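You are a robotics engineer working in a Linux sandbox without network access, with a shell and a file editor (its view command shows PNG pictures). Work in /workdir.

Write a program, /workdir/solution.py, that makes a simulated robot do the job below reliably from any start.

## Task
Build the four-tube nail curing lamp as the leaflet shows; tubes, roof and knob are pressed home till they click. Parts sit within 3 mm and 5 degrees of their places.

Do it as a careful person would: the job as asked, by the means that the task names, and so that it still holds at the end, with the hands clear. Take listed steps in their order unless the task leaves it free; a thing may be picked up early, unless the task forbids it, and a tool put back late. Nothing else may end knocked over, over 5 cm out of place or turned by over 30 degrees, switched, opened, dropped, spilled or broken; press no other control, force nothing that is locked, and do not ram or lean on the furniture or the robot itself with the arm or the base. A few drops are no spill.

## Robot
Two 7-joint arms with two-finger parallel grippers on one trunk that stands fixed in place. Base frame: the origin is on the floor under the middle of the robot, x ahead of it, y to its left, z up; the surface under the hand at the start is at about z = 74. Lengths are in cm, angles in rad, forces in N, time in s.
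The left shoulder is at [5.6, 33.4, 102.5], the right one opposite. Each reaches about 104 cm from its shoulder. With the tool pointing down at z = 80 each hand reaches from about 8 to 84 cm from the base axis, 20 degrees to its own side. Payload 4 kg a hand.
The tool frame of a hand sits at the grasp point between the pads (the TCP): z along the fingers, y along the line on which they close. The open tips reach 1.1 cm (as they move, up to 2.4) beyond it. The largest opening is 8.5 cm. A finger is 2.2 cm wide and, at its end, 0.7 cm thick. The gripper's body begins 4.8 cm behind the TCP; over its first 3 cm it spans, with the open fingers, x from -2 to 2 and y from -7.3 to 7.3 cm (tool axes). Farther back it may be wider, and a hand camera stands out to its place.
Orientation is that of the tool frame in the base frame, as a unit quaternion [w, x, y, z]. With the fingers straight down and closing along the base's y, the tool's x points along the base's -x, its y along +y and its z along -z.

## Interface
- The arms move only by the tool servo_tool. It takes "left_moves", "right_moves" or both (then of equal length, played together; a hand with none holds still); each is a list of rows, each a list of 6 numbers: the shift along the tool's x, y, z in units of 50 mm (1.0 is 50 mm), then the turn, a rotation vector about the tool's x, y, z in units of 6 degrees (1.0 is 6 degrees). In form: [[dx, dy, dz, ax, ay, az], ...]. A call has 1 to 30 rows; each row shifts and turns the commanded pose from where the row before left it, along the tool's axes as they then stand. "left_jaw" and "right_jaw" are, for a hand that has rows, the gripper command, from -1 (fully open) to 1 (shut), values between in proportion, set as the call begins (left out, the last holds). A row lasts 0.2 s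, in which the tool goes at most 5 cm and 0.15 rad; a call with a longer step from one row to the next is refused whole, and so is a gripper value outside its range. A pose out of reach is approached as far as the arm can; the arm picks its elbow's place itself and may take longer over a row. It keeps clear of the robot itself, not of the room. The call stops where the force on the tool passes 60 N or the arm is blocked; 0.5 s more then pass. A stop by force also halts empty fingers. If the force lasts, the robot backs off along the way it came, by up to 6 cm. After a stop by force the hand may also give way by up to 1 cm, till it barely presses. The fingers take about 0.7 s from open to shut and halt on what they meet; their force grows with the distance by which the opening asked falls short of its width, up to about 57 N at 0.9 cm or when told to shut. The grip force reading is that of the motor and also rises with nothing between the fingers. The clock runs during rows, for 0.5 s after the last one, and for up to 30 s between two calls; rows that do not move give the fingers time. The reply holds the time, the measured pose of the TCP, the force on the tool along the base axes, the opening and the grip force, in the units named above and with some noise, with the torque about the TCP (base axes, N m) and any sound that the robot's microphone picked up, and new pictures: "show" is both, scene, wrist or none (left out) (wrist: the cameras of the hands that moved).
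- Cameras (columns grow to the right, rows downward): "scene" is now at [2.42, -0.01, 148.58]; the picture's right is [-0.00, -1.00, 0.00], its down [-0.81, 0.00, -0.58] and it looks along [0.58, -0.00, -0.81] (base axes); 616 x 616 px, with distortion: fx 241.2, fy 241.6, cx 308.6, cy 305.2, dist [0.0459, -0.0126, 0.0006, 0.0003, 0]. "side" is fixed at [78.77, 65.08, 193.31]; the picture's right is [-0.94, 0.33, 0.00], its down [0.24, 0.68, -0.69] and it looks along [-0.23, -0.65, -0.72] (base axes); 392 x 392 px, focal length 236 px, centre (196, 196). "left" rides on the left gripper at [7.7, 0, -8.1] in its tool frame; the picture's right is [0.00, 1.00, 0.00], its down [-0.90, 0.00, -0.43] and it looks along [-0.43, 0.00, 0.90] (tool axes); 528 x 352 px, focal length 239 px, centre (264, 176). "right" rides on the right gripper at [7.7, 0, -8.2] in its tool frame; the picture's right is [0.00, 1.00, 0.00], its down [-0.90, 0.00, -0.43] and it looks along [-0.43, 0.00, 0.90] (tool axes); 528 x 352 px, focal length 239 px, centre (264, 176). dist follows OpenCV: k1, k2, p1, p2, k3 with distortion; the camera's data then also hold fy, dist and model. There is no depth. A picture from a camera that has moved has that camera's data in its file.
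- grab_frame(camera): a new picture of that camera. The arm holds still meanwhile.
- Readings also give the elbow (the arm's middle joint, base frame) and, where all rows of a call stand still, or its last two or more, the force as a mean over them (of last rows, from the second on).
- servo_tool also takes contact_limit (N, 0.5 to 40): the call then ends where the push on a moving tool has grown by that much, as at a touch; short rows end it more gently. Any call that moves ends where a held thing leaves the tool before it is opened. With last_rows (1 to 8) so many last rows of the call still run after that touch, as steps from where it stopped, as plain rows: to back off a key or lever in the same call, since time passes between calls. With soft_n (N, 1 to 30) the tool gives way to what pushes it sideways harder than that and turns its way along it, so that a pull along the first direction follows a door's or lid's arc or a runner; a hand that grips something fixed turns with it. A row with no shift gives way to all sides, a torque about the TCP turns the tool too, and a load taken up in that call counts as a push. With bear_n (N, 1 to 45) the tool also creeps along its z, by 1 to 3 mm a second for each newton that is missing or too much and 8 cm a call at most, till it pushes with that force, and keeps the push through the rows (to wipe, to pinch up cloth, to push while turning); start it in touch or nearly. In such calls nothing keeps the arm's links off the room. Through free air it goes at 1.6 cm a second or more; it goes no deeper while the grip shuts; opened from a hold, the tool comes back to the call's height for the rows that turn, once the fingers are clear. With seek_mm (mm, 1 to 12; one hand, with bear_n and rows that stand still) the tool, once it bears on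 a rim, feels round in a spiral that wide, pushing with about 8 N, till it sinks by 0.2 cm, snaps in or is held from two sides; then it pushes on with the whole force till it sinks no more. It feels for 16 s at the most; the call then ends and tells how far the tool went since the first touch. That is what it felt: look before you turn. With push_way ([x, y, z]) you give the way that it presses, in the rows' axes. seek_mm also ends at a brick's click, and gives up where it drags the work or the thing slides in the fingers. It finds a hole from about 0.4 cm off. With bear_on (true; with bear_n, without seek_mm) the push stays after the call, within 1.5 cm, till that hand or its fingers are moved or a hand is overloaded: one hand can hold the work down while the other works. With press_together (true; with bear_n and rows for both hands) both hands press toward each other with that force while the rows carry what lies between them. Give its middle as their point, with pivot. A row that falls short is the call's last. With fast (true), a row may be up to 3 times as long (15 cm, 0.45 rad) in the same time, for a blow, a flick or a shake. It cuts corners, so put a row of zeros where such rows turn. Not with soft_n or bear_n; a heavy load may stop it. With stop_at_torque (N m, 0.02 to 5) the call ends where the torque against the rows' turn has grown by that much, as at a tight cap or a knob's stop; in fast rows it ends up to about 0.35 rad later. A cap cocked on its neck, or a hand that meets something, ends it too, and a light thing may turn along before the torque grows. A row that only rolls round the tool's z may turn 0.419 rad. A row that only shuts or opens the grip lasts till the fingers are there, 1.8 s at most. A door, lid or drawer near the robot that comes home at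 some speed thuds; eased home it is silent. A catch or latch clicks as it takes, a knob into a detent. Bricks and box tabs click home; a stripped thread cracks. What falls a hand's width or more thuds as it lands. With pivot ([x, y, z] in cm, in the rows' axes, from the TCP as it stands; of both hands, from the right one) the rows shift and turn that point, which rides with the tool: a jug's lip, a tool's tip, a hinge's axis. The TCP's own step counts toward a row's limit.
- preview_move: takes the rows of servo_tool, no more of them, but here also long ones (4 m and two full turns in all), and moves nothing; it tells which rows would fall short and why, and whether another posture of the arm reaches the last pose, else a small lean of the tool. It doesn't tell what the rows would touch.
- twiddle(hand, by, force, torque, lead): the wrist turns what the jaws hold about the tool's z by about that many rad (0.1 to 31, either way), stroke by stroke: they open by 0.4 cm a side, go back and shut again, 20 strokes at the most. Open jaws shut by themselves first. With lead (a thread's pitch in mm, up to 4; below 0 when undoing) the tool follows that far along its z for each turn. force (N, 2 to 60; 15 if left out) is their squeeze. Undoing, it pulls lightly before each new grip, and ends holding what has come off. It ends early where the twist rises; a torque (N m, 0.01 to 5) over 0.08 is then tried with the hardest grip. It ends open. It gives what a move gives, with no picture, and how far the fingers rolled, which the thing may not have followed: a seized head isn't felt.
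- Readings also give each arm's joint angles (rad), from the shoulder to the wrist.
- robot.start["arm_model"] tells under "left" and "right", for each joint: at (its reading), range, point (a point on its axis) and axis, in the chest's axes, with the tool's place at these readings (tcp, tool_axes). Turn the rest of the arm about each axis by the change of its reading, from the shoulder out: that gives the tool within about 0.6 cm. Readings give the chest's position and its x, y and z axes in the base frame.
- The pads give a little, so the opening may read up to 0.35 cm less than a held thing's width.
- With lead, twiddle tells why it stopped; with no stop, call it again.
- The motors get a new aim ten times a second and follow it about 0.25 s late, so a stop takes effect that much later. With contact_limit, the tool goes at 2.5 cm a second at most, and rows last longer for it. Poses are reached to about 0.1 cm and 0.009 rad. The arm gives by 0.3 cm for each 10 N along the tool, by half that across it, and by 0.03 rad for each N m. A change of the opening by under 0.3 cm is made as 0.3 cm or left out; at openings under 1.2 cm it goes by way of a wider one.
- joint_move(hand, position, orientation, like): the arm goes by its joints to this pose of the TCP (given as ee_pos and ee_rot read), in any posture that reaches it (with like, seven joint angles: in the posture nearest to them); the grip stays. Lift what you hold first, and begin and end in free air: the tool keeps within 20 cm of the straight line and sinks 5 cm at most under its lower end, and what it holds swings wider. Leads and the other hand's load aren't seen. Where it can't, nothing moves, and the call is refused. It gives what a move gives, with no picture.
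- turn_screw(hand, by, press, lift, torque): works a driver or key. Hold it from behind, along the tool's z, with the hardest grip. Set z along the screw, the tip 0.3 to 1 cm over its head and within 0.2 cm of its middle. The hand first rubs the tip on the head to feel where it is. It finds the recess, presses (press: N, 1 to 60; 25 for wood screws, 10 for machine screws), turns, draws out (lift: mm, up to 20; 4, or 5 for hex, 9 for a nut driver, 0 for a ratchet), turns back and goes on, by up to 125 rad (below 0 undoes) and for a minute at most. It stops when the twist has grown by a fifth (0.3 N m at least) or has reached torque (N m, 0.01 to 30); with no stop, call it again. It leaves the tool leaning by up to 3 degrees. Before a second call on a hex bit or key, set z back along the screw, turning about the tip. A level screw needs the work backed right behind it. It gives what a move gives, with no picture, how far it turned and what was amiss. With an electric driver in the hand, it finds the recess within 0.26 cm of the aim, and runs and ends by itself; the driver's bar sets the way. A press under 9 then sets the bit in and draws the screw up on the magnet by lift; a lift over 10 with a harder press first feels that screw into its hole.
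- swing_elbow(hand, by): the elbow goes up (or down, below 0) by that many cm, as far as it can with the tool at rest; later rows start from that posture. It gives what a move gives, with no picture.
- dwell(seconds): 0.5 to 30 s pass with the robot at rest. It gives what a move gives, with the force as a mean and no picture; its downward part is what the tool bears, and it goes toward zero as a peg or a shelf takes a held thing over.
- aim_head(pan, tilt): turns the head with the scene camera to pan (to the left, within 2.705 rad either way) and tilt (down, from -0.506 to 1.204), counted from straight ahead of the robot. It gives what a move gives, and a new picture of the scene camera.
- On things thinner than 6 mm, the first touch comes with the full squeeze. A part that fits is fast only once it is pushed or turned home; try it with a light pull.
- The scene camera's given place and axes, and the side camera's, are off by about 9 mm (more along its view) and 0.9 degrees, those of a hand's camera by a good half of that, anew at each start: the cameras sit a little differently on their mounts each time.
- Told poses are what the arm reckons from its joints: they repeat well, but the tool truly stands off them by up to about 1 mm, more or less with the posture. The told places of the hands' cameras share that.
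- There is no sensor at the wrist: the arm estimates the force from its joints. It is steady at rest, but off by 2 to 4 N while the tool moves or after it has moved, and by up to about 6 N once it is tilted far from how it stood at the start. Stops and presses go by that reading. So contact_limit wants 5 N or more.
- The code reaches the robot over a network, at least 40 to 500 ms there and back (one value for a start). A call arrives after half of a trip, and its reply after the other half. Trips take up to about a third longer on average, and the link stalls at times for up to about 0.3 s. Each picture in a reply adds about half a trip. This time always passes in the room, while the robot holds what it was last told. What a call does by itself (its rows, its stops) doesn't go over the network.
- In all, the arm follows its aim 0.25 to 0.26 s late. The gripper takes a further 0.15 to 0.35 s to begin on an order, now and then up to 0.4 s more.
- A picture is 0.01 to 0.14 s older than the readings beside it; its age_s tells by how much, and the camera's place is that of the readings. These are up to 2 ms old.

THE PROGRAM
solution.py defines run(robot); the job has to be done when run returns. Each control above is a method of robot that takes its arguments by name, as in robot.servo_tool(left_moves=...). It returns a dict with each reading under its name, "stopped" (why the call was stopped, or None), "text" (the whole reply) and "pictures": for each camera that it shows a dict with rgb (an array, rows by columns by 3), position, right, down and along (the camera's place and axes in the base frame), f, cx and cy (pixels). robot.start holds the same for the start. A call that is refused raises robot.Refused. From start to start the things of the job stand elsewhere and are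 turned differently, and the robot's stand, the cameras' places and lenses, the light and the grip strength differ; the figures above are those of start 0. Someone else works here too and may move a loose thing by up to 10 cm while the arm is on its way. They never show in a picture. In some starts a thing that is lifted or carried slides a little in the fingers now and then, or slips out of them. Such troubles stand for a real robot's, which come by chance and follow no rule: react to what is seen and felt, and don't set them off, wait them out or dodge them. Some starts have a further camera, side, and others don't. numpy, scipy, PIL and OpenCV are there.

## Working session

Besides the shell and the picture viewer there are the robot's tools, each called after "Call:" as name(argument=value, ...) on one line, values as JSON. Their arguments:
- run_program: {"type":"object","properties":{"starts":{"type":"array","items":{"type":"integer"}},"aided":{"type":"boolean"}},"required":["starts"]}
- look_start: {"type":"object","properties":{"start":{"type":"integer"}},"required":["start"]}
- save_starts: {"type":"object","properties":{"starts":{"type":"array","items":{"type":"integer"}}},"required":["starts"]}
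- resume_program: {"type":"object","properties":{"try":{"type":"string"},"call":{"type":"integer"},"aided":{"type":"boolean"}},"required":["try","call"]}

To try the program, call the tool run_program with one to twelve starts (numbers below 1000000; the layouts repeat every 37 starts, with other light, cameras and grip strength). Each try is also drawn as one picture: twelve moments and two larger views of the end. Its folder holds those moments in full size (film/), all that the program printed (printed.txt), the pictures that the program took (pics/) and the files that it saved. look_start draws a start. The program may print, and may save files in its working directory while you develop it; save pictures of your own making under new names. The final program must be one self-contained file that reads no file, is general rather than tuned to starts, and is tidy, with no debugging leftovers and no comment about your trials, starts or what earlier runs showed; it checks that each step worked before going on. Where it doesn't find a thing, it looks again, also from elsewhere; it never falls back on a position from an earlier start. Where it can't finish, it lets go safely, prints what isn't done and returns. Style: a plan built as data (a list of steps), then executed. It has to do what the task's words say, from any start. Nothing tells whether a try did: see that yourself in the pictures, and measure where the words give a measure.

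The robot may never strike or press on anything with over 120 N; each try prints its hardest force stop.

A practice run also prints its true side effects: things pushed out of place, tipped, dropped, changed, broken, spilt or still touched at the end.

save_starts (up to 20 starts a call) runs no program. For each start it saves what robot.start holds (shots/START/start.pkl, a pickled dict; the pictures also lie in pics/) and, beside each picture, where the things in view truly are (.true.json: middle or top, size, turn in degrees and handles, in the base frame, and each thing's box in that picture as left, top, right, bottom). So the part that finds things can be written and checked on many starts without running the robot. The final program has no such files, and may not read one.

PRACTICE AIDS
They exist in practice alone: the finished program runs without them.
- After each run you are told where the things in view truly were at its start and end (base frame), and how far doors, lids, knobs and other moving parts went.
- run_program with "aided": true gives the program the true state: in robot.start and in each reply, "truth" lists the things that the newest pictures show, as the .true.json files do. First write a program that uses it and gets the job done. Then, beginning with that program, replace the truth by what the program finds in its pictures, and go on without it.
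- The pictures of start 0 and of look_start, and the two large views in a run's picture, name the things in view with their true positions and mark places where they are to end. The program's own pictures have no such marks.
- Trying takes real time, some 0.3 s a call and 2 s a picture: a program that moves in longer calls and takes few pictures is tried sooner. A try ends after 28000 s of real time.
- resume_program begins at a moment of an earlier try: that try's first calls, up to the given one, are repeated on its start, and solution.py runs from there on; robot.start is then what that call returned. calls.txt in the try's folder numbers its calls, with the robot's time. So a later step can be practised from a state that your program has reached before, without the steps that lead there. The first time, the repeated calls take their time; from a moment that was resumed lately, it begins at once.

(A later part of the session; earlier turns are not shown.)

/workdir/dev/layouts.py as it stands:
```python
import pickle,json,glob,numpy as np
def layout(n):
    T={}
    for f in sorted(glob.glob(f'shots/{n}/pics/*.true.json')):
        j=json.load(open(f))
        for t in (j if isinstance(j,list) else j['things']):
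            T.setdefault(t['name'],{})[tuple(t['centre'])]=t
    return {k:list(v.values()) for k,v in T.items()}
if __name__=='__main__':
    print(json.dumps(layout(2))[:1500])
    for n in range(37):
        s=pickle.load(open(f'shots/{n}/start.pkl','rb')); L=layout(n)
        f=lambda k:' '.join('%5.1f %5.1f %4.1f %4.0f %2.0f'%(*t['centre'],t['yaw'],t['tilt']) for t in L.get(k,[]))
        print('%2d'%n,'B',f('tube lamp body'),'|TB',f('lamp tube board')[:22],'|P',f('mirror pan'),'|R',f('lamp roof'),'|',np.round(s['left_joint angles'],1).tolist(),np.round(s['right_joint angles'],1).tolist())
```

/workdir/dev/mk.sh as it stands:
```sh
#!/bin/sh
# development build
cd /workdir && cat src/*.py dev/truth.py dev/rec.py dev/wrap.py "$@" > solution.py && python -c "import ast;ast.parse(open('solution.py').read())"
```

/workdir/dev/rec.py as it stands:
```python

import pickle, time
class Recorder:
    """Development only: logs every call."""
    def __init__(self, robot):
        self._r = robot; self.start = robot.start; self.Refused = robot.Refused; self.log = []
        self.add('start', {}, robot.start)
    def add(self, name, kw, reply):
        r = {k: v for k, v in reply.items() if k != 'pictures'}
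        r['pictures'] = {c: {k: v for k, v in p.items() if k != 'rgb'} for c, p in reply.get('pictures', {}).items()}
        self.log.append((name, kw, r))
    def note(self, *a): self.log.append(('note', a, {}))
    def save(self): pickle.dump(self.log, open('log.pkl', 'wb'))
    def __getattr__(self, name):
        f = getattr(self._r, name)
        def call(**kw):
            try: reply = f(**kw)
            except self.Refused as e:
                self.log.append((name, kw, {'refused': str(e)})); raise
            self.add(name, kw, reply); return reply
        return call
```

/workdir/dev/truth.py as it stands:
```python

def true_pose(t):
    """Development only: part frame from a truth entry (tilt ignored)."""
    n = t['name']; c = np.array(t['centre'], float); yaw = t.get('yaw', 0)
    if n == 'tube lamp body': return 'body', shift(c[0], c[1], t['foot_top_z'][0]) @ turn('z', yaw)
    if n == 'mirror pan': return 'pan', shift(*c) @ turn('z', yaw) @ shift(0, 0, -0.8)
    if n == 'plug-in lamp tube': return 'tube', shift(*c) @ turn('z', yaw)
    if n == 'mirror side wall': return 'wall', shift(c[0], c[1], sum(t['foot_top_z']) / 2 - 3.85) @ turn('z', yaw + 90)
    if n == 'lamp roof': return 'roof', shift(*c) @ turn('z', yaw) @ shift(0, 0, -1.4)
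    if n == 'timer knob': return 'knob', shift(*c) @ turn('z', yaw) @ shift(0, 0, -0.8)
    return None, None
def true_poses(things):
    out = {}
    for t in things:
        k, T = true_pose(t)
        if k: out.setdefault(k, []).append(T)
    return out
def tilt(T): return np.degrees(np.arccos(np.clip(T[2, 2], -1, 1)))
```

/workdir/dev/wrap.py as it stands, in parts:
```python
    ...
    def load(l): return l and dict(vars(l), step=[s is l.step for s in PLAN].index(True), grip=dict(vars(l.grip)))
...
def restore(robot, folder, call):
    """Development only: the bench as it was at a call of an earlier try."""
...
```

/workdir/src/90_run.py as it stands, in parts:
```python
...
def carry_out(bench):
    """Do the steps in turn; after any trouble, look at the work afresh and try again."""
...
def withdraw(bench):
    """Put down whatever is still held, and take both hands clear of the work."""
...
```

```bash
cd /workdir; cat > dev/x7.py <<'EOF'

def experiment(robot):
    b = restore(robot, "042_start214", 319)
    b.roof_offset = np.array((0.27, -0.03, 0))
    carry_out(b); withdraw(b)
    print("Not done:", [s.name for s in b.to_do])
EOF
sh dev/mk.sh dev/x7.py; grep -n "" runs/042_start214/calls.txt | sed -n 318,322p | cut -c1-200
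```

```text
318:318 709.6 s servo_tool
319:319 713.0 s servo_tool
320:320 721.6 s joint_move
321:321 722.6 s servo_tool
322:322 723.6 s servo_tool
```

Call:
resume_program(try="042_start214", call=319, aided=true)

```text
start 214: the program ran to its end; ended at 1267 s after 230 calls; force stops 0; side effects: none; picture: runs/043_start214/film.png
truly, at the start (base frame, cm): tube lamp body middle [60.0, -3.0, 79.1], turned -90.0 degrees; mirror pan middle [50.4, -33.7, 76.3], turned 77.0 degrees; mirror side wall middle [71.0, 31.0, 78.6], turned -90.0 degrees; mirror side wall middle [76.0, 31.0, 78.6], turned -90.0 degrees; plug-in lamp tube middle [58.7, 37.0, 75.8], turned -90.0 degrees; plug-in lamp tube middle [58.7, 31.5, 75.8], turned -90.0 degrees; plug-in lamp tube middle [58.7, 26.0, 75.8], turned -90.0 degrees; plug-in lamp tube middle [58.7, 20.5, 75.8], turned -90.0 degrees; lamp roof middle [68.1, -31.6, 76.2], turned -88.0 degrees; timer knob middle [73.5, 17.5, 75.6], turned -90.0 degrees; lamp tube board middle [63.5, 26.5, 75.2], turned -90.0 degrees; lamp cover board middle [60.9, -31.9, 74.7], turned -88.0 degrees
truly, at the end (base frame, cm): tube lamp body middle [59.9, -3.4, 79.1], turned -92.0 degrees; mirror pan middle [58.2, -3.4, 75.9], turned -92.0 degrees; mirror side wall middle [57.7, 7.9, 78.9], turned 178.0 degrees; mirror side wall middle [56.8, -14.5, 78.9], turned -2.0 degrees; plug-in lamp tube middle [58.6, 4.7, 79.2], turned -92.0 degrees; plug-in lamp tube middle [58.0, -11.5, 79.2], turned -92.0 degrees; plug-in lamp tube middle [58.4, -0.7, 81.2], turned -92.0 degrees; plug-in lamp tube middle [58.2, -6.1, 81.2], turned -92.0 degrees; lamp roof middle [57.8, -3.3, 83.4], turned -92.0 degrees; timer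 knob middle [67.5, -10.7, 84.0], turned -121.0 degrees; lamp cover board middle [60.9, -31.9, 74.7], turned -88.0 degrees; purple towel middle [63.4, -61.7, 76.2], its own corners [[63.4, -54.2, 74.3], [51.9, -63.8, 74.9], [73.4, -68.3, 74.3], [60.9, -54.5, 79.7]], 29% lying open; lamp tube board middle [63.5, 26.5, 75.2], turned -90.0 degrees
press on the roof: it caught on a wall
press on the roof: it was put back
check the walls: a wall had tipped
press on the roof: it caught on a wall
press on the roof: it was put back
check the walls under the roof: a wall had tipped
Not done: []
```

```bash
cd /workdir; cut -c1-190 runs/043_start214/out.txt | grep -v "kept\|relate body\|slid\|shifted"
```

```text
323 724.6 recognise roof sup 0.94 n155 ERR [-0.50 -0.05 -0.10] 0.5 tilt 0.2/0
325 728.0 recognise roof sup 0.96 n88 ERR [-0.08 -0.03 -0.07] 0.4 tilt 0.3/0
325 728.0 part roof [ 68.14 -31.66  74.71] h92.5 t0.2 ERR [-0.06 -0.04 -0.09] 0.5 tilt 0.2/0
336 752.3   relate roof sup 0.84 n221 [ 0.00  0.00  0.01][ 0.09  0.08 -0.05] ERR [ 0.03  0.03 -0.03] -0.2 tilt 0.2/0
340 759.1   relate roof sup 0.89 n220 [-0.00 -0.00  0.01][ 0.05  0.02 -0.02] ERR [ 0.05  0.05 -0.04] -0.2 tilt 0.2/0
343 764.8 poke [ 0.27 -0.03  0.00] [ 0.06  0.01  0.36] [ 0.63 -0.88  6.60]  False 
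345 766.9   relate roof sup 0.87 n219 [-0.01 -0.01  0.00][ 0.01  0.33  0.01] ERR [ 0.06  0.00 -0.03] -0.2 tilt 1.7/2
345 766.9 caught 1.354569000563944 [ 0.18 -0.03  0.00] 
348 771.3 TROUBLE it caught on a wall 
356 789.9 TROUBLE it was put back 
362 802.4   relate wall sup 0.72 n285 [-0.02 -0.13  0.04][-0.21  0.24 -0.06] ERR [ 0.06 -0.26  0.01] -0.2 tilt 0.4/0
362 802.4 inspect wall sup 0.72 n285 [-0.10 -0.21  0.07][ 0.21  0.37 -0.06] ERR [ 0.06 -0.26  0.01] -0.2 tilt 0.4/0
362 802.4 ===== stand in the right wall 
367 823.1   relate wall sup 0.65 n374 [ 0.08 -0.01 -0.04][-0.04 -0.53 -0.06] ERR [ 0.33  0.04 -0.02] 0.1 tilt 4.8/6
367 823.1 inspect wall sup 0.65 n374 [ 0.03 -0.06  0.00][ 0.03 -4.80  0.15] ERR [ 0.33  0.04 -0.02] 0.1 tilt 4.8/6
367 823.1 ===== check the walls 
372 835.5 lean -5.5 0.82 
378 853.0 TROUBLE a wall had tipped 
383 866.1   relate wall sup 0.73 n289 [-0.04 -0.08  0.04][-0.07  0.63  0.14] ERR [-0.01 -0.25  0.02] -0.3 tilt 0.9/0
383 866.1 inspect wall sup 0.73 n289 [-0.16 -0.14  0.08][ 0.21  0.85 -0.19] ERR [-0.01 -0.25  0.02] -0.3 tilt 0.9/0
383 866.1 ===== stand in the right wall 
388 886.9   relate wall sup 0.70 n374 [ 0.03  0.01 -0.08][-0.08 -0.01 -0.02] ERR [ 0.12  0.03  0.11] 0.2 tilt 1.8/2
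388 886.9 inspect wall sup 0.70 n374 [-0.01 -0.08  0.12][ 0.14 -1.80  0.26] ERR [ 0.12  0.03  0.11] 0.2 tilt 1.8/2
388 886.9 ===== check the walls 
393 898.4 lean -2.0 0.91 
399 912.4 lean 0.0 0.82 
400 916.0 ===== press on the roof 
404 932.1 recognise roof sup 0.88 n155 ERR [-0.42 -0.02 -0.13] -0.4 tilt 0.2/0
406 935.5 recognise roof sup 0.90 n88 ERR [-0.08 -0.03 -0.10] -0.5 tilt 0.5/0
406 935.5 part roof [ 68.17 -31.54  74.69] h-87.5 t0.4 ERR [-0.06 -0.03 -0.11] -0.4 tilt 0.4/0
415 953.5   relate roof sup 0.87 n227 [-0.05 -0.00  0.00][ 0.03 -0.03 -0.02] ERR [ 0.08  0.01 -0.05] -0.4 tilt 0.2/0
419 959.7   relate roof sup 0.90 n225 [-0.00 -0.00 -0.00][ 0.03  0.02 -0.02] ERR [ 0.12  0.06 -0.11] -0.4 tilt 0.2/0
422 965.0 poke [ 0.18 -0.03  0.00] [-0.02  0.07  0.35] [ 1.86 -1.74  5.30]  False 
424 967.1   relate roof sup 0.90 n224 [-0.03  0.00  0.00][ 0.06  0.53 -0.03] ERR [ 0.08 -0.01 -0.06] -0.1 tilt 1.4/2
424 967.1 caught 0.800492798965131 [ 0.09 -0.03  0.00] 
427 971.6 TROUBLE it caught on a wall 
440 1007.6 TROUBLE it was put back 
446 1018.2   relate wall sup 0.73 n289 [-0.06  0.02  0.05][ 0.03  0.55  0.02] ERR [-0.03 -0.18  0.08] -0.2 tilt 1.0/0
446 1018.2 inspect wall sup 0.73 n289 [-0.18 -0.10  0.11][ 0.07  0.99 -0.12] ERR [-0.03 -0.18  0.08] -0.2 tilt 1.0/0
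446 1018.2 ===== stand in the right wall 
451 1046.1   relate wall sup 0.71 n374 [ 0.20  0.01 -0.07][ 0.01 -1.29  0.02] ERR [ 0.15 -0.01  0.09] 0.2 tilt 1.9/2
451 1046.1 inspect wall sup 0.71 n374 [ 0.01 -0.11  0.10][-0.09 -1.94  0.18] ERR [ 0.15 -0.01  0.09] 0.2 tilt 1.9/2
451 1046.1 ===== check the walls 
456 1057.5 lean -2.0 0.83 
462 1071.6 lean 0.0 0.81 
463 1075.0 ===== press on the roof 
467 1091.0 recognise roof sup 0.91 n155 ERR [-0.34  0.07 -0.15] -0.6 tilt 0.2/0
469 1094.4 recognise roof sup 0.87 n89 ERR [-0.02  0.07 -0.12] -0.7 tilt 0.5/0
469 1094.4 part roof [ 68.26 -31.25  74.68] h-87.6 t0.4 ERR [-0.24  0.07 -0.12] -0.6 tilt 0.4/0
478 1113.9   relate roof sup 0.86 n221 [-0.03 -0.00  0.01][-0.02  0.04  0.02] ERR [ 0.05 -0.03 -0.06] 0.3 tilt 0.1/0
482 1121.0   relate roof sup 0.90 n220 [-0.00 -0.00  0.00][ 0.02 -0.03 -0.02] ERR [ 0.04  0.06 -0.08] 0.2 tilt 0.1/0
485 1126.6 poke [ 0.09 -0.03  0.00] [ 0.04 -0.01  0.07] [-1.69 -0.46  1.50]  False 
486 1128.7 press 20 [-0.01  0.08  0.03] [-4.00 -1.10 18.60] [ 0.00  1.20  1.80] False 
487 1130.9 press 28 [-0.01  0.04 -0.04] [-6.90 -2.90 24.70] [ 0.10  1.40  1.80] True 
492 1139.2 ===== press on the timer knob 
497 1150.7 recognise knob sup 0.90 n46 ERR [ 0.11 -0.03 -0.02] 90.0 tilt 0.0/0
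499 1154.0 recognise knob sup 0.88 n47 ERR [ 0.11 -0.05 -0.02] 90.0 tilt 0.0/0
499 1154.0 part knob [ 73.46  17.39  74.78] h-0.0 t0.0 ERR [ 0.11 -0.04 -0.02] 90.0 tilt 0.0/0
509 1173.4   relate knob sup 0.71 n56 [-0.00 -0.01 -0.00][-0.06  0.01  0.00] ERR [ 0.10 -0.02  0.01] 14.8 tilt 0.1/0
513 1179.4   relate knob sup 0.73 n56 [-0.00 -0.00  0.00][-0.03  0.00 -0.00] ERR [ 0.12 -0.10 -0.04] 14.8 tilt 0.0/0
515 1189.4 seek [ 0.06  0.13  0.13] STOP it sank and bears again,  False 
516 1191.6 press 20 [ 0.07  0.13  0.10] [-7.20  6.20 19.50] [-2.00 -2.30 -2.20] False 
517 1193.8 press 28 [ 0.07  0.09 -0.02] [-7.60  5.80 28.30] [-2.00 -2.40 -2.20] True 
522 1201.5 ===== check the walls under the roof 
528 1216.3 lean -3.0 0.88 
534 1234.2 TROUBLE a wall had tipped 
538 1242.6 lean -0.5 0.91 
544 1257.1 lean 0.0 0.87 
545 1261.0 ===== [] 
```

```bash
cd /workdir; cat > dev/x7.py <<'EOF'

def experiment(robot):
    b = restore(robot, "040_start221", 360)
    b.in_doubt = True
    carry_out(b); withdraw(b)
    print("Not done:", [s.name for s in b.to_do])
EOF
sh dev/mk.sh dev/x7.py
```

```text
(no output)
```

Call:
resume_program(try="040_start221", call=360, aided=true)

```text
start 221: the program ran to its end; ended at 1050 s after 102 calls; force stops 0; side effects: none; picture: runs/044_start221/film.png
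truly, at the start (base frame, cm): tube lamp body middle [56.3, -4.0, 79.1], turned 177.0 degrees; mirror pan middle [42.5, -29.8, 76.3], turned 92.0 degrees; mirror side wall middle [60.3, 30.1, 78.6], turned -85.0 degrees; mirror side wall middle [65.3, 30.5, 78.6], turned -85.0 degrees; plug-in lamp tube middle [47.6, 35.1, 75.8], turned -85.0 degrees; plug-in lamp tube middle [48.1, 29.7, 75.8], turned -85.0 degrees; plug-in lamp tube middle [48.5, 24.2, 75.8], turned -85.0 degrees; plug-in lamp tube middle [48.9, 18.7, 75.8], turned -85.0 degrees; lamp roof middle [66.8, -35.6, 75.8], turned -171.0 degrees; timer knob middle [63.9, 16.9, 75.6], turned -85.0 degrees; lamp tube board middle [53.2, 25.1, 75.2], turned -85.0 degrees; lamp cover board middle [52.8, -31.2, 74.7], turned -92.0 degrees
truly, at the end (base frame, cm): tube lamp body middle [56.6, -4.1, 79.1], turned 176.0 degrees; mirror pan middle [56.7, -2.4, 75.9], turned 176.0 degrees; mirror side wall middle [45.6, -0.6, 78.9], turned -94.0 degrees; mirror side wall middle [67.9, -2.2, 78.9], turned -93.0 degrees; plug-in lamp tube middle [64.8, -3.0, 79.2], turned 176.0 degrees; plug-in lamp tube middle [48.6, -2.0, 79.2], turned 176.0 degrees; plug-in lamp tube middle [59.4, -2.7, 81.2], turned 176.0 degrees; plug-in lamp tube middle [54.0, -2.3, 81.2], turned 176.0 degrees; lamp roof middle [56.7, -2.0, 83.4], turned 177.0 degrees; purple towel middle [53.4, -61.7, 76.2], its own corners [[53.4, -54.2, 74.3], [41.9, -63.8, 74.9], [63.4, -68.3, 74.3], [50.9, -54.5, 79.7]], 29% lying open; lamp cover board middle [52.8, -31.2, 74.7], turned -92.0 degrees; lamp tube board middle [53.2, 25.1, 75.2], turned -85.0 degrees
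press on the timer knob: too many values to unpack (expected 2)
press on the timer knob: too many values to unpack (expected 2)
press on the timer knob: too many values to unpack (expected 2)
press on the timer knob: too many values to unpack (expected 2)
press on the timer knob: too many values to unpack (expected 2)
press on the timer knob: too many values to unpack (expected 2)
press on the timer knob: too many values to unpack (expected 2)
press on the timer knob: too many values to unpack (expected 2)
press on the timer knob: too many values to unpack (expected 2)
press on the timer knob: too many values to unpack (expected 2)
press on the timer knob: too many values to unpack (expected 2)
press on the timer knob: too many values to unpack (expected 2)
Not done: ['press on the timer knob', 'check the walls under the roof']
```

```bash
cd /workdir; python - <<'EOF'
import pickle
s=pickle.load(open('runs/040_start221/snaps.pkl','rb'))
k=max(x for x in s if x<=360); print(k, [type(m) for m in s[k][0].get('misses',['none'])])
EOF
cat > dev/x7.py <<'EOF'

def experiment(robot):
    b = restore(robot, "040_start221", 360)
    b.in_doubt = True; b.misses = []
    carry_out(b); withdraw(b)
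    print("Not done:", [s.name for s in b.to_do])
EOF
sh dev/mk.sh dev/x7.py
```

```text
360 [<class 'numpy.ndarray'>]
```

Call:
resume_program(try="040_start221", call=360, aided=true)

```text
start 221: the program ran to its end; ended at 1275 s after 170 calls; force stops 0; side effects: none; picture: runs/045_start221/film.png
truly, at the start (base frame, cm): tube lamp body middle [56.3, -4.0, 79.1], turned 177.0 degrees; mirror pan middle [42.5, -29.8, 76.3], turned 92.0 degrees; mirror side wall middle [60.3, 30.1, 78.6], turned -85.0 degrees; mirror side wall middle [65.3, 30.5, 78.6], turned -85.0 degrees; plug-in lamp tube middle [47.6, 35.1, 75.8], turned -85.0 degrees; plug-in lamp tube middle [48.1, 29.7, 75.8], turned -85.0 degrees; plug-in lamp tube middle [48.5, 24.2, 75.8], turned -85.0 degrees; plug-in lamp tube middle [48.9, 18.7, 75.8], turned -85.0 degrees; lamp roof middle [66.8, -35.6, 75.8], turned -171.0 degrees; timer knob middle [63.9, 16.9, 75.6], turned -85.0 degrees; lamp tube board middle [53.2, 25.1, 75.2], turned -85.0 degrees; lamp cover board middle [52.8, -31.2, 74.7], turned -92.0 degrees
truly, at the end (base frame, cm): tube lamp body middle [56.6, -4.1, 79.1], turned 176.0 degrees; mirror pan middle [56.6, -2.4, 75.9], turned 176.0 degrees; mirror side wall middle [45.6, -0.6, 78.9], turned -94.0 degrees; mirror side wall middle [67.9, -2.2, 78.9], turned -94.0 degrees; plug-in lamp tube middle [64.7, -3.0, 79.2], turned 176.0 degrees; plug-in lamp tube middle [48.6, -1.9, 79.2], turned 176.0 degrees; plug-in lamp tube middle [59.4, -2.7, 81.2], turned 176.0 degrees; plug-in lamp tube middle [54.0, -2.3, 81.2], turned 176.0 degrees; lamp roof middle [56.7, -2.0, 83.4], turned 176.0 degrees; purple towel middle [53.4, -61.7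, 76.2], its own corners [[53.4, -54.2, 74.3], [41.9, -63.8, 74.9], [63.4, -68.3, 74.3], [50.9, -54.5, 79.7]], 29% lying open; lamp cover board middle [52.8, -31.2, 74.7], turned -92.0 degrees; lamp tube board middle [53.2, 25.1, 75.2], turned -85.0 degrees
check the walls under the roof: a wall is caught outside the roof
check the walls under the roof: a wall is caught outside the roof
check the walls under the roof: a wall is caught outside the roof
check the walls under the roof: a wall is caught outside the roof
check the walls under the roof: a wall is caught outside the roof
check the walls under the roof: a wall is caught outside the roof
check the walls under the roof: a wall had tipped
check the walls under the roof: a wall is caught outside the roof
Not done: []
```

```bash
cd /workdir; cut -c1-190 runs/045_start221/out.txt | grep -v "kept\|relate body\|slid\|shifted"; grep -n "lean\|inspect wall" runs/040_start221/out.txt | cut -c1-200
```

```text
373 824.5 recognise knob sup 0.62 n47 ERR [ 0.07 -0.01 -0.02] 81.0 tilt 0.0/0
375 827.2 recognise knob sup 0.84 n47 ERR [ 0.10 -0.02 -0.02] 81.0 tilt 0.0/0
375 827.2 part knob [ 63.10  25.30  74.78] h-0.0 t0.0 ERR [ 0.10 -0.02 -0.02] 81.0 tilt 0.0/0
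386 851.5   relate knob sup 0.86 n63 [-0.04  0.03  0.04][ 0.30  0.51 -0.00] ERR [ 0.02  0.05 -0.01] -74.2 tilt 3.0/0
390 856.9   relate knob sup 0.81 n63 [-0.03  0.02  0.04][ 0.09  0.15 -0.00] ERR [ 0.06  0.01  0.03] -73.7 tilt 0.2/3
392 865.3 seek [-0.04 -0.03  0.15] STOP it sank and bears again,  False 
393 867.4 press 20 [-0.05 -0.01  0.13] [-4.00  6.00 20.00] [ 0.20  0.90 -0.40] False 
394 869.5 press 28 [-0.05 -0.03  0.03] [-6.00  8.60 26.60] [ 0.30  1.00 -0.40] True 
399 877.1 ===== check the walls under the roof 
405 894.6 lean 4.0 0.38 
406 897.9 TROUBLE a wall is caught outside the roof 
420 939.9 lean 4.0 0.38 
421 943.5 TROUBLE a wall is caught outside the roof 
434 987.2 lean 4.0 0.39 
435 990.9 TROUBLE a wall is caught outside the roof 
449 1034.3 lean 4.0 0.4 
450 1038.1 TROUBLE a wall is caught outside the roof 
464 1079.8 lean 4.0 0.39 
465 1083.4 TROUBLE a wall is caught outside the roof 
478 1123.6 lean 4.0 0.37 
479 1127.3 TROUBLE a wall is caught outside the roof 
493 1171.2 lean -7.0 0.4 
499 1188.4 TROUBLE a wall had tipped 
503 1196.3 lean 4.0 0.37 
504 1199.5 TROUBLE a wall is caught outside the roof 
518 1239.5 lean 2.0 0.46 
525 1267.1 lean 0.0 0.83 
526 1269.6 ===== [] 
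126:278 618.9 inspect wall sup 0.78 n384 [ 0.07  0.02 -0.04][-0.19 -0.88  0.02] ERR [ 0.09 -0.05 -0.09] 0.0 tilt 0.9/0
147:310 681.7 inspect wall sup 0.74 n313 [-0.08  0.00  0.03][ 0.10  0.19 -0.19] ERR [-0.02 -0.08  0.02] -0.3 tilt 0.2/0
151:315 691.8 lean -2.0 0.65 
154:321 706.1 lean -0.5 0.92 
```

View /workdir/runs/045_start221/film.png

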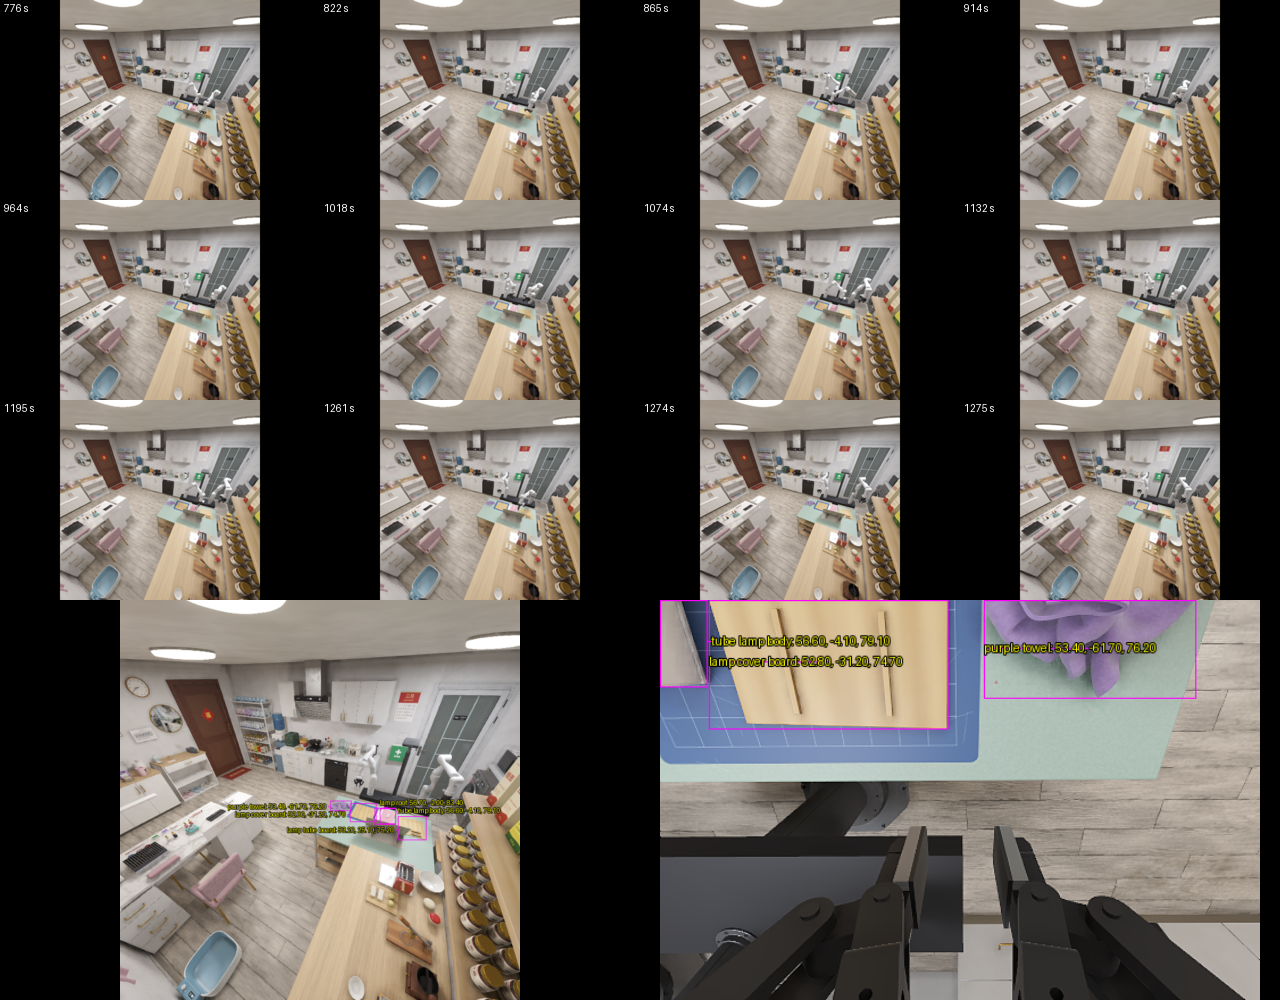

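```bash
cd /workdir; cat dev/lib.py | head -70; cat dev/rec.py; ls runs/045_start221 runs/045_start221/pics | head -40; cat src/44_fit.py | sed -n 1,110p
```

```text
import sys,glob,pickle,json,time,os; sys.path.insert(0,'/workdir/dev')
exec(''.join(open(f).read() for f in sorted(glob.glob('/workdir/src/*.py'))+['/workdir/dev/truth.py']))
from layouts import layout
np.set_printoptions(precision=2,suppress=True,linewidth=170,sign=' ',floatmode='fixed')
def trace(*a): pass
def told_camera(p): return pose(Rotation.from_matrix(np.array([p['right'],p['down'],p['along']]).T).as_matrix(),p['position'])
class FakeHand:
    def __init__(s,name): s.name=name; s.balance=np.ones(3,np.float32); s.load=None
def draw(view,items,S=2,screens=(),spread=1.2,label=''):
    im=cv2.resize(view.raw[...,::-1].copy(),None,fx=S,fy=S,interpolation=cv2.INTER_CUBIC)
    for k,T,*sc in items:
        sh=SHAPES[k] if isinstance(k,str) else k
        o=visible_outline(sh,T,view,list(sc[0] if sc else screens)+(view.screens if sh is not SHAPES['fingers'] else []))
        if not len(o[0]): continue
        off,w,_,_=seek_edges(view,inverse(view.camera)@T,o,spread)
        for p,d in zip(view.pixels(apply(inverse(view.camera)@T,o[0])),off):
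            cv2.circle(im,tuple((((p+.5)*S-.5)*16).astype(int)),int(9*S),(0,200,0) if abs(d)<.6 else (0,200,255) if abs(d)<1.3 else (0,0,255),-1,cv2.LINE_AA,4)
    cv2.putText(im,'/'.join(getattr(view,'name','').replace('/pics','').split('/')[-2:])+' '+label,(3,14),0,.5,(255,0,0),1)
    return im
def sheet(ims,cols=2,out='/workdir/pics/m.png'):
    ims=list(ims)+[np.zeros_like(ims[0])]*(-len(ims)%cols)
    cv2.imwrite(out,np.concatenate([np.concatenate(ims[i:i+cols],1) for i in range(0,len(ims),cols)],0))
def load_run(d,cal=True):
    """hands, views (in order) and true poses of a recorded run"""
    log=pickle.load(open(d+'/log.pkl','rb')); st=log[0][2]; H={s:FakeHand(s) for s in('left','right')}; V=[]
    H['left'].other,H['right'].other=H['right'],H['left']
    tool=lambda r,s:pose(Rotation.from_quat(np.roll(r[s+'_ee_rot'],-1)).as_matrix(),r[s+'_ee_pos'])
    files={s:[f for f in sorted(glob.glob(f'{d}/pics/*_{s}.png')) if '/000_' not in f] for s in H}
    for s in H:
        if s in st['pictures']: H[s].told_mount=H[s].mount=inverse(tool(st,s))@told_camera(st['pictures'][s])
    i=0
    for n,kw,r in log[1:]:
        i+=n!='note' and 'refused' not in r
        if n=='note' and kw[0]=='cal':
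            for s in H: H[s].mount,H[s].balance=kw[1][s]
            cal=False
        for s,p in r.get('pictures',{}).items():
            if s not in files: continue
            if 'left_ee_rot' not in r: files[s].pop(0); continue
            for q in H: H[q].tool,H[q].gap=tool(r,q),r[q+'_finger_gap']
            f=files[s].pop(0); v=View(H[s],dict(p,rgb=cv2.imread(f)[...,::-1].copy()),tool(r,s),r[s+'_finger_gap']); v.name=f; v.call=i; v.things=r.get('truth',[]); v.truth=true_poses(v.things); V.append(v)
    n=int(d.split('start')[-1].strip('/').split('_')[0]); W=true_poses([t for v in layout(n%37).values() for t in v])
    if cal and len(V)>=8:
        for h in H.values():
            own=[v for v in V[:8] if v.hand is h]; calibrate_on_fingers(h,own[0]); balance_white(h,own[0]); calibrate_on_body(h,own[2:],W['body'][0])
    return H,V,W
def err(kind,T,W):
    best=None
    for U in W[kind]:
        for a in ({'wall':(0,180),'roof':(0,180)}.get(kind,(0,))):
            d=difference(U@turn('z',a),T); d[3:]=np.degrees(d[3:])
            if kind=='knob': d[5]=0
            c=np.linalg.norm(d[:3])+abs(d[5])*.1
            if best is None or c<best[0]: best=(c,d)
    return best[1]
def near(W,kind,p): return min(W[kind],key=lambda T:np.linalg.norm(T[:3,3]-p))

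import pickle, time
class Recorder:
    """Development only: logs every call."""
    def __init__(self, robot):
        self._r = robot; self.start = robot.start; self.Refused = robot.Refused; self.log = []
        self.add('start', {}, robot.start)
    def add(self, name, kw, reply):
        r = {k: v for k, v in reply.items() if k != 'pictures'}
        r['pictures'] = {c: {k: v for k, v in p.items() if k != 'rgb'} for c, p in reply.get('pictures', {}).items()}
        self.log.append((name, kw, r))
    def note(self, *a): self.log.append(('note', a, {}))
    def save(self): pickle.dump(self.log, open('log.pkl', 'wb'))
    def __getattr__(self, name):
        f = getattr(self._r, name)
        def call(**kw):
            try: reply = f(**kw)
            except self.Refused as e:
                self.log.append((name, kw, {'refused': str(e)})); raise
            self.add(name, kw, reply); return reply
        return call
runs/045_start221:
calls.txt
film
film.png
log.pkl
out.txt
pics
printed.txt
snaps.pkl
solution.py

runs/045_start221/pics:
411_left.json
411_left.png
413_right.json
413_right.png
415_right.json
415_right.png
418_left.json
418_left.png
420_left.json
420_left.png
425_left.json
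425_left.png
427_left.json
427_left.png
437_left.json
437_left.png
438_right.json
438_right.png
441_left.json
441_left.png
442_right.json
442_right.png
456_right.json
456_right.png
458_right.json
458_right.png
461_right.json
461_right.png

# ---------------------------------------------------------------- fitting outlines to pictures

def sampled(image, pixels):
    return cv2.remap(image, pixels.astype(np.float32), None, cv2.INTER_LINEAR, borderMode=cv2.BORDER_REPLICATE)


class View:
    """A picture from a hand's camera, with the tool pose at which it was taken."""

    def __init__(self, hand, picture, tool, gap):
        self.hand, self.tool, self.gap = hand, tool, gap
        self.raw = picture["rgb"]
        self.screens = [(tool, finger_boxes(gap)), (hand.other.tool, gripper_boxes(hand.other.gap))]
        self.focal = picture["f"]
        self.centre = np.array([picture["cx"], picture["cy"]]) - 0.5

    @property
    def camera(self):
        return self.tool @ self.hand.mount

    def pixels(self, seen):
        """Pixel positions of points given in the camera's frame."""
        return seen[..., :2] / np.maximum(seen[..., 2:], 0.5) * self.focal + self.centre

    def inside(self, pixels, margin=3):
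        return np.all((pixels > margin) & (pixels < np.array(self.raw.shape[1::-1]) - 1 - margin), axis=-1)

    def colours(self, pixels):
        """White-balanced colours at a two-dimensional array of pixel positions."""
        return sampled(self.exact, pixels) * self.hand.balance

    @cached_property
    def exact(self):
        return self.raw.astype(np.float32)

    @cached_property
    def classes(self):
        return colour_classes(self)

    def from_above(self, points):
        """The colour classes at a grid of points in the room."""
        seen = apply(inverse(self.camera), points)
        pixels = self.pixels(seen).astype(np.float32)
        layers = [cv2.remap(layer, pixels, None, cv2.INTER_LINEAR) for layer in self.classes]
        return np.array(layers) * (seen[..., 2] > 1)


def cue_levels(rgb):
    """For each cue, a level that is higher on the thing than round it."""
    r, g, b = np.moveaxis(np.log(rgb + 12), -1, 0)
    return np.stack([0 * r, -g, np.minimum(r - g, 2 * (b - g) + 0.2), np.minimum(b - g, 4 * (r - g) + 0.2), r - b])


def hidden(eye, points, boxes):
    """Which points are screened from the eye by any of the boxes."""
    if not len(boxes):
        return np.zeros(len(points), bool)
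    ray = points - eye
    ray[np.abs(ray) < 1e-9] = 1e-9
    a, b = (boxes[:, 0, None] + 0.02 - eye) / ray, (boxes[:, 1, None] - 0.02 - eye) / ray
    enter, leave = np.minimum(a, b).max(axis=-1), np.maximum(a, b).min(axis=-1)
    return ((enter < leave) & (leave > 0) & (enter < 1 - 0.12 / np.linalg.norm(ray, axis=-1))).any(axis=0)


def visible_outline(shape, T, view, screens):
    """The edge points that a view should show: position, tangent, outward way, cue, sample number."""
    eye = apply(inverse(T), view.camera[:3, 3])
    sight = unit(eye - shape.point)
    facing = np.stack([np.sum(shape.normal * sight, axis=1), np.sum(shape.other * sight, axis=1)])
    is_rod = ~shape.normal.any(axis=1)
    crease = (facing.min(axis=0) > 0.02) & np.any(shape.normal != shape.other, axis=1)
    across = unit(np.cross(shape.tangent, sight))
    across *= np.where(np.sum(across * shape.outward, axis=1) < 0, -1, 1)[:, None]
    bulge = np.where(crease[:, None], unit(shape.outward), across)
    point = shape.point + shape.radius[:, None] * (bulge - shape.normal - shape.other)
    keep = np.flatnonzero(is_rod | (facing.max(axis=0) > 0.02))
    keep = keep[view.inside(view.pixels(apply(inverse(view.camera) @ T, point[keep])))]
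    keep = keep[~hidden(eye, (shape.point + shape.radius[:, None] * across * is_rod[:, None])[keep], shape.boxes)]
    for frame, boxes in screens:
        keep = keep[~hidden(apply(inverse(frame) @ T, eye), apply(inverse(frame) @ T, point[keep]), boxes)]
    return point[keep], shape.tangent[keep], across[keep], np.where(crease, ANY, shape.cue)[keep], keep


def seek_edges(view, to_camera, outline, spread):
    """Look across each edge point for the edge: offsets in pixels, weights, and the offsets' derivatives."""
    point, tangent, across, cue, _ = outline
    seen = apply(to_camera, point)
    pixel = view.pixels(seen)
    along = unit(view.pixels(apply(to_camera, point + 0.05 * tangent)) - pixel)
    normal = along[:, ::-1] * (1, -1)
    normal *= np.sign(np.sum(normal * (view.pixels(apply(to_camera, point + 0.05 * across)) - pixel), axis=1))[:, None]
    steps = np.arange(-np.ceil(2.2 * spread) - 3, np.ceil(2.2 * spread) + 3.1)
    line = pixel[:, None] + steps[:, None] * normal[:, None]
    profile = sum(view.colours(line + side * along[:, None]) for side in (-1.2, 0, 1.2)) / 3
    slope = np.linalg.norm(profile[:, 2:] - profile[:, :-2], axis=-1) / 3.5
    before, strength, after = slope[:, :-2], slope[:, 1:-1], slope[:, 2:]
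    level = cue_levels(profile)[cue, np.arange(len(cue))]
    fits = (cue[:, None] == ANY) | (level[:, :-4] + level[:, 1:-3] - level[:, 3:-1] - level[:, 4:] > 0.04)
    peak = (strength >= before) & (strength > after) & (strength > 1.8) & fits
    offset = steps[2:-2] + 0.5 * (after - before) / np.maximum(2 * strength - before - after, 1e-3)
    weight = peak * strength / (strength + 6)
    pick = np.arange(len(cue)), np.argmax(weight * np.exp(-0.5 * (steps[2:-2] / spread) ** 2), axis=1)
    gradient = np.c_[normal, -np.sum(normal * seen[:, :2], axis=1) / seen[:, 2]] * view.focal / seen[:, 2:]
    by_camera = -np.c_[gradient, np.cross(seen, gradient)]
    gradient = gradient @ to_camera[:3, :3]
    return np.where(peak[pick], offset[pick], 99), weight[pick], np.c_[gradient, np.cross(point, gradient)], by_camera


def leeway(*values):
```

```bash
cd /workdir; ls runs/045_start221/pics/*.png | tr '\n' ' ' | sed 's#runs/045_start221/pics/##g' | cut -c1-900; python - <<'EOF'
import pickle,numpy as np
log=pickle.load(open('runs/045_start221/log.pkl','rb'))
i=360
for n,k,r in log[1:]:
    if n=='note' or 'refused' in r: continue
    i+=1
    if r.get('pictures'):
        ws=[(t['centre'],t['tilt']) for t in r.get('truth',[]) if 'wall' in t['name']]
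        print(i,list(r['pictures']),ws)
EOF
```

```text
411_left.png 413_right.png 415_right.png 418_left.png 420_left.png 425_left.png 427_left.png 437_left.png 438_right.png 441_left.png 442_right.png 456_right.png 458_right.png 461_right.png 463_right.png 466_left.png 468_left.png 472_right.png 474_right.png 477_right.png 479_right.png 481_left.png 484_left.png 487_right.png 489_right.png 492_right.png 494_right.png 496_left.png 498_left.png 503_right.png 505_right.png 508_right.png 510_right.png 512_left.png 514_left.png 519_right.png 521_right.png 524_right.png 526_right.png 528_left.png 530_left.png 533_right.png 535_right.png 539_right.png 541_right.png 543_left.png 545_left.png 549_right.png 551_right.png 559_right.png 562_right.png 565_right.png 567_right.png 569_left.png 571_left.png 575_right.png 577_right.png 583_left.png 585_left.png 588_scene.png 589_left.png 590_right.png 
362 ['right'] [([45.6, -0.6, 78.9], 0), ([67.9, -2.2, 78.9], 0)]
364 ['right'] [([45.6, -0.6, 78.9], 0), ([67.9, -2.2, 78.9], 0)]
367 ['left'] [([45.6, -0.6, 78.9], 0), ([67.9, -2.2, 78.9], 0)]
369 ['left'] [([45.6, -0.6, 78.9], 0), ([67.9, -2.2, 78.9], 0)]
373 ['left'] [([45.6, -0.6, 78.9], 0), ([67.9, -2.2, 78.9], 0)]
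375 ['left'] [([45.6, -0.6, 78.9], 0), ([67.9, -2.2, 78.9], 0)]
385 ['left'] [([45.6, -0.6, 78.9], 0), ([67.9, -2.2, 78.9], 0)]
386 ['right'] [([45.6, -0.6, 78.9], 0)]
389 ['left'] [([45.6, -0.6, 78.9], 0)]
390 ['right'] [([45.6, -0.6, 78.9], 0)]
403 ['right'] [([45.6, -0.6, 78.9], 0), ([67.9, -2.2, 78.9], 0)]
405 ['right'] [([45.6, -0.6, 78.9], 0), ([67.9, -2.2, 78.9], 0)]
408 ['right'] [([45.6, -0.6, 78.9], 0)]
410 ['right'] [([45.6, -0.6, 78.9], 0), ([67.9, -2.2, 78.9], 0)]
412 ['left'] [([45.6, -0.6, 78.9], 0), ([67.9, -2.2, 78.9], 0)]
414 ['left'] [([45.6, -0.6, 78.9], 0), ([67.9, -2.2, 78.9], 0)]
418 ['right'] [([45.6, -0.6, 78.9], 0), ([67.9, -2.2, 78.9], 0)]
420 ['right'] [([45.6, -0.6, 78.9], 0), ([67.9, -2.2, 78.9], 0)]
423 ['right'] [([45.6, -0.6, 78.9], 0), ([67.9, -2.2, 78.9], 0)]
425 ['right'] [([45.6, -0.6, 78.9], 0), ([67.9, -2.2, 78.9], 0)]
427 ['left'] [([45.6, -0.6, 78.9], 0), ([67.9, -2.2, 78.9], 0)]
429 ['left'] [([45.6, -0.6, 78.9], 0), ([67.9, -2.2, 78.9], 0)]
432 ['right'] [([45.6, -0.6, 78.9], 0), ([67.9, -2.2, 78.9], 0)]
434 ['right'] [([45.6, -0.6, 78.9], 0), ([67.9, -2.2, 78.9], 0)]
437 ['right'] [([45.6, -0.6, 78.9], 0), ([67.9, -2.2, 78.9], 0)]
439 ['right'] [([45.6, -0.6, 78.9], 0), ([67.9, -2.2, 78.9], 0)]
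441 ['left'] [([45.6, -0.6, 78.9], 0), ([67.9, -2.2, 78.9], 0)]
443 ['left'] [([45.6, -0.6, 78.9], 0), ([67.9, -2.2, 78.9], 0)]
447 ['right'] [([45.6, -0.6, 78.9], 0), ([67.9, -2.2, 78.9], 0)]
449 ['right'] [([45.6, -0.6, 78.9], 0), ([67.9, -2.2, 78.9], 0)]
452 ['right'] [([45.6, -0.6, 78.9], 0), ([67.9, -2.2, 78.9], 0)]
454 ['right'] [([45.6, -0.6, 78.9], 0), ([67.9, -2.2, 78.9], 0)]
456 ['left'] [([45.6, -0.6, 78.9], 0), ([67.9, -2.2, 78.9], 0)]
458 ['left'] [([45.6, -0.6, 78.9], 0), ([67.9, -2.2, 78.9], 0)]
462 ['right'] [([45.6, -0.6, 78.9], 0), ([67.9, -2.2, 78.9], 0)]
464 ['right'] [([45.6, -0.6, 78.9], 0), ([67.9, -2.2, 78.9], 0)]
467 ['right'] [([45.6, -0.6, 78.9], 0), ([67.9, -2.2, 78.9], 0)]
469 ['right'] [([45.6, -0.6, 78.9], 0), ([67.9, -2.2, 78.9], 0)]
471 ['left'] [([45.6, -0.6, 78.9], 0), ([67.9, -2.2, 78.9], 0)]
473 ['left'] [([45.6, -0.6, 78.9], 0), ([67.9, -2.2, 78.9], 0)]
476 ['right'] [([45.6, -0.6, 78.9], 0), ([67.9, -2.2, 78.9], 0)]
478 ['right'] [([45.6, -0.6, 78.9], 0), ([67.9, -2.2, 78.9], 0)]
481 ['right'] [([45.6, -0.6, 78.9], 0), ([67.9, -2.2, 78.9], 0)]
483 ['right'] [([45.6, -0.6, 78.9], 0), ([67.9, -2.2, 78.9], 0)]
485 ['left'] [([45.6, -0.6, 78.9], 0), ([67.9, -2.2, 78.9], 0)]
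487 ['left'] [([45.6, -0.6, 78.9], 0), ([67.9, -2.2, 78.9], 0)]
491 ['right'] [([45.6, -0.6, 78.9], 0), ([67.9, -2.2, 78.9], 0)]
493 ['right'] [([45.6, -0.6, 78.9], 0), ([67.9, -2.2, 78.9], 0)]
501 ['right'] [([45.6, -0.6, 78.9], 0), ([67.9, -2.2, 78.9], 0)]
503 ['right'] [([45.6, -0.6, 78.9], 0), ([67.9, -2.2, 78.9], 0)]
506 ['right'] [([45.6, -0.6, 78.9], 0), ([67.9, -2.2, 78.9], 0)]
508 ['right'] [([45.6, -0.6, 78.9], 0), ([67.9, -2.2, 78.9], 0)]
510 ['left'] [([45.6, -0.6, 78.9], 0), ([67.9, -2.2, 78.9], 0)]
512 ['left'] [([45.6, -0.6, 78.9], 0), ([67.9, -2.2, 78.9], 0)]
516 ['right'] [([45.6, -0.6, 78.9], 0), ([67.9, -2.2, 78.9], 0)]
518 ['right'] [([45.6, -0.6, 78.9], 0), ([67.9, -2.2, 78.9], 0)]
523 ['left'] [([45.6, -0.6, 78.9], 0), ([67.9, -2.2, 78.9], 0)]
525 ['left'] [([45.6, -0.6, 78.9], 0), ([67.9, -2.2, 78.9], 0)]
528 ['scene'] [([45.6, -0.6, 78.9], 0), ([67.9, -2.2, 78.9], 0)]
529 ['left'] [([45.6, -0.6, 78.9], 0), ([67.9, -2.2, 78.9], 0)]
530 ['right'] [([45.6, -0.6, 78.9], 0), ([67.9, -2.2, 78.9], 0)]
```

```bash
cd /workdir; python - <<'EOF'
import cv2,numpy as np
ims=[cv2.resize(cv2.imread(f'runs/045_start221/pics/{n}_right.png'),None,fx=1.5,fy=1.5,interpolation=cv2.INTER_CUBIC) for n in (456,458,575,577)]
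cv2.imwrite('pics/m.png',np.vstack([np.hstack(ims[:2]),np.hstack(ims[2:])]))
EOF
cat dev/t_lean2.py | head -60; cat dev/lean_data.py
```

```text
exec(open('/workdir/dev/lib.py').read())
D=pickle.load(open('/workdir/dev/lean.pkl','rb'))
class B: pass
out=[]
for e in D:
    b=B(); b.body=e['body']; b.lamp=SHAPES['body']
    for s in PLAN:
        if s.kind in('pan','tube','wall') or (s.kind=='roof' and e['roof']): b.lamp=b.lamp.joined(SHAPES[s.kind],s.seat[:3,3],False)
    out.append((e['truth'][1],lean_of(b,LEFT_WALL if e['side']<0 else RIGHT_WALL,e['views'])))
for t in sorted({o[0] for o in out}): print(t,[float(o[1]) for o in out if o[0]==t])
exec(open('/workdir/dev/lib.py').read())
data=[]
for d in [d for a in sys.argv[1:] for d in sorted(glob.glob('/workdir/runs/%s*'%a))]:
    H,V,W=load_run(d,cal=False); snaps=pickle.load(open(d+'/snaps.pkl','rb'))
    for l in open(d+'/out.txt'):
        w=l.split()
        if len(w)>2 and w[2]=='lean':
            c=int(w[0]); vs=[v for v in V if v.call<=c][-2:]; state,done,hs=snaps[c]; body=state['body']
            side=np.sign(apply(inverse(body),vs[1].tool[:3,3])[0])
            B=vs[1].truth.get('body',[body])[0]; tr=None
            for t in vs[1].things:
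                p=apply(inverse(B),t['centre'])
                if 'wall' in t['name'] and abs(p[0]-side*11.2)<1 and abs(p[1]+2.6)<1: tr=(round(p[0]-side*11.2,2),min(t['tilt']%90,90-t['tilt']%90))
            roof=any('roof' in t['name'] and t['centre'][2]>82 for t in vs[1].things)
            for v in vs: v.hand.arm=None
            data.append(dict(run=d[-11:],call=c,views=vs,body=body,side=side,truth=tr,roof=roof,said=float(w[3])))
            print(d[-11:],c,side,tr,roof,w[3])
pickle.dump(data,open('/workdir/dev/lean.pkl','wb'))
```

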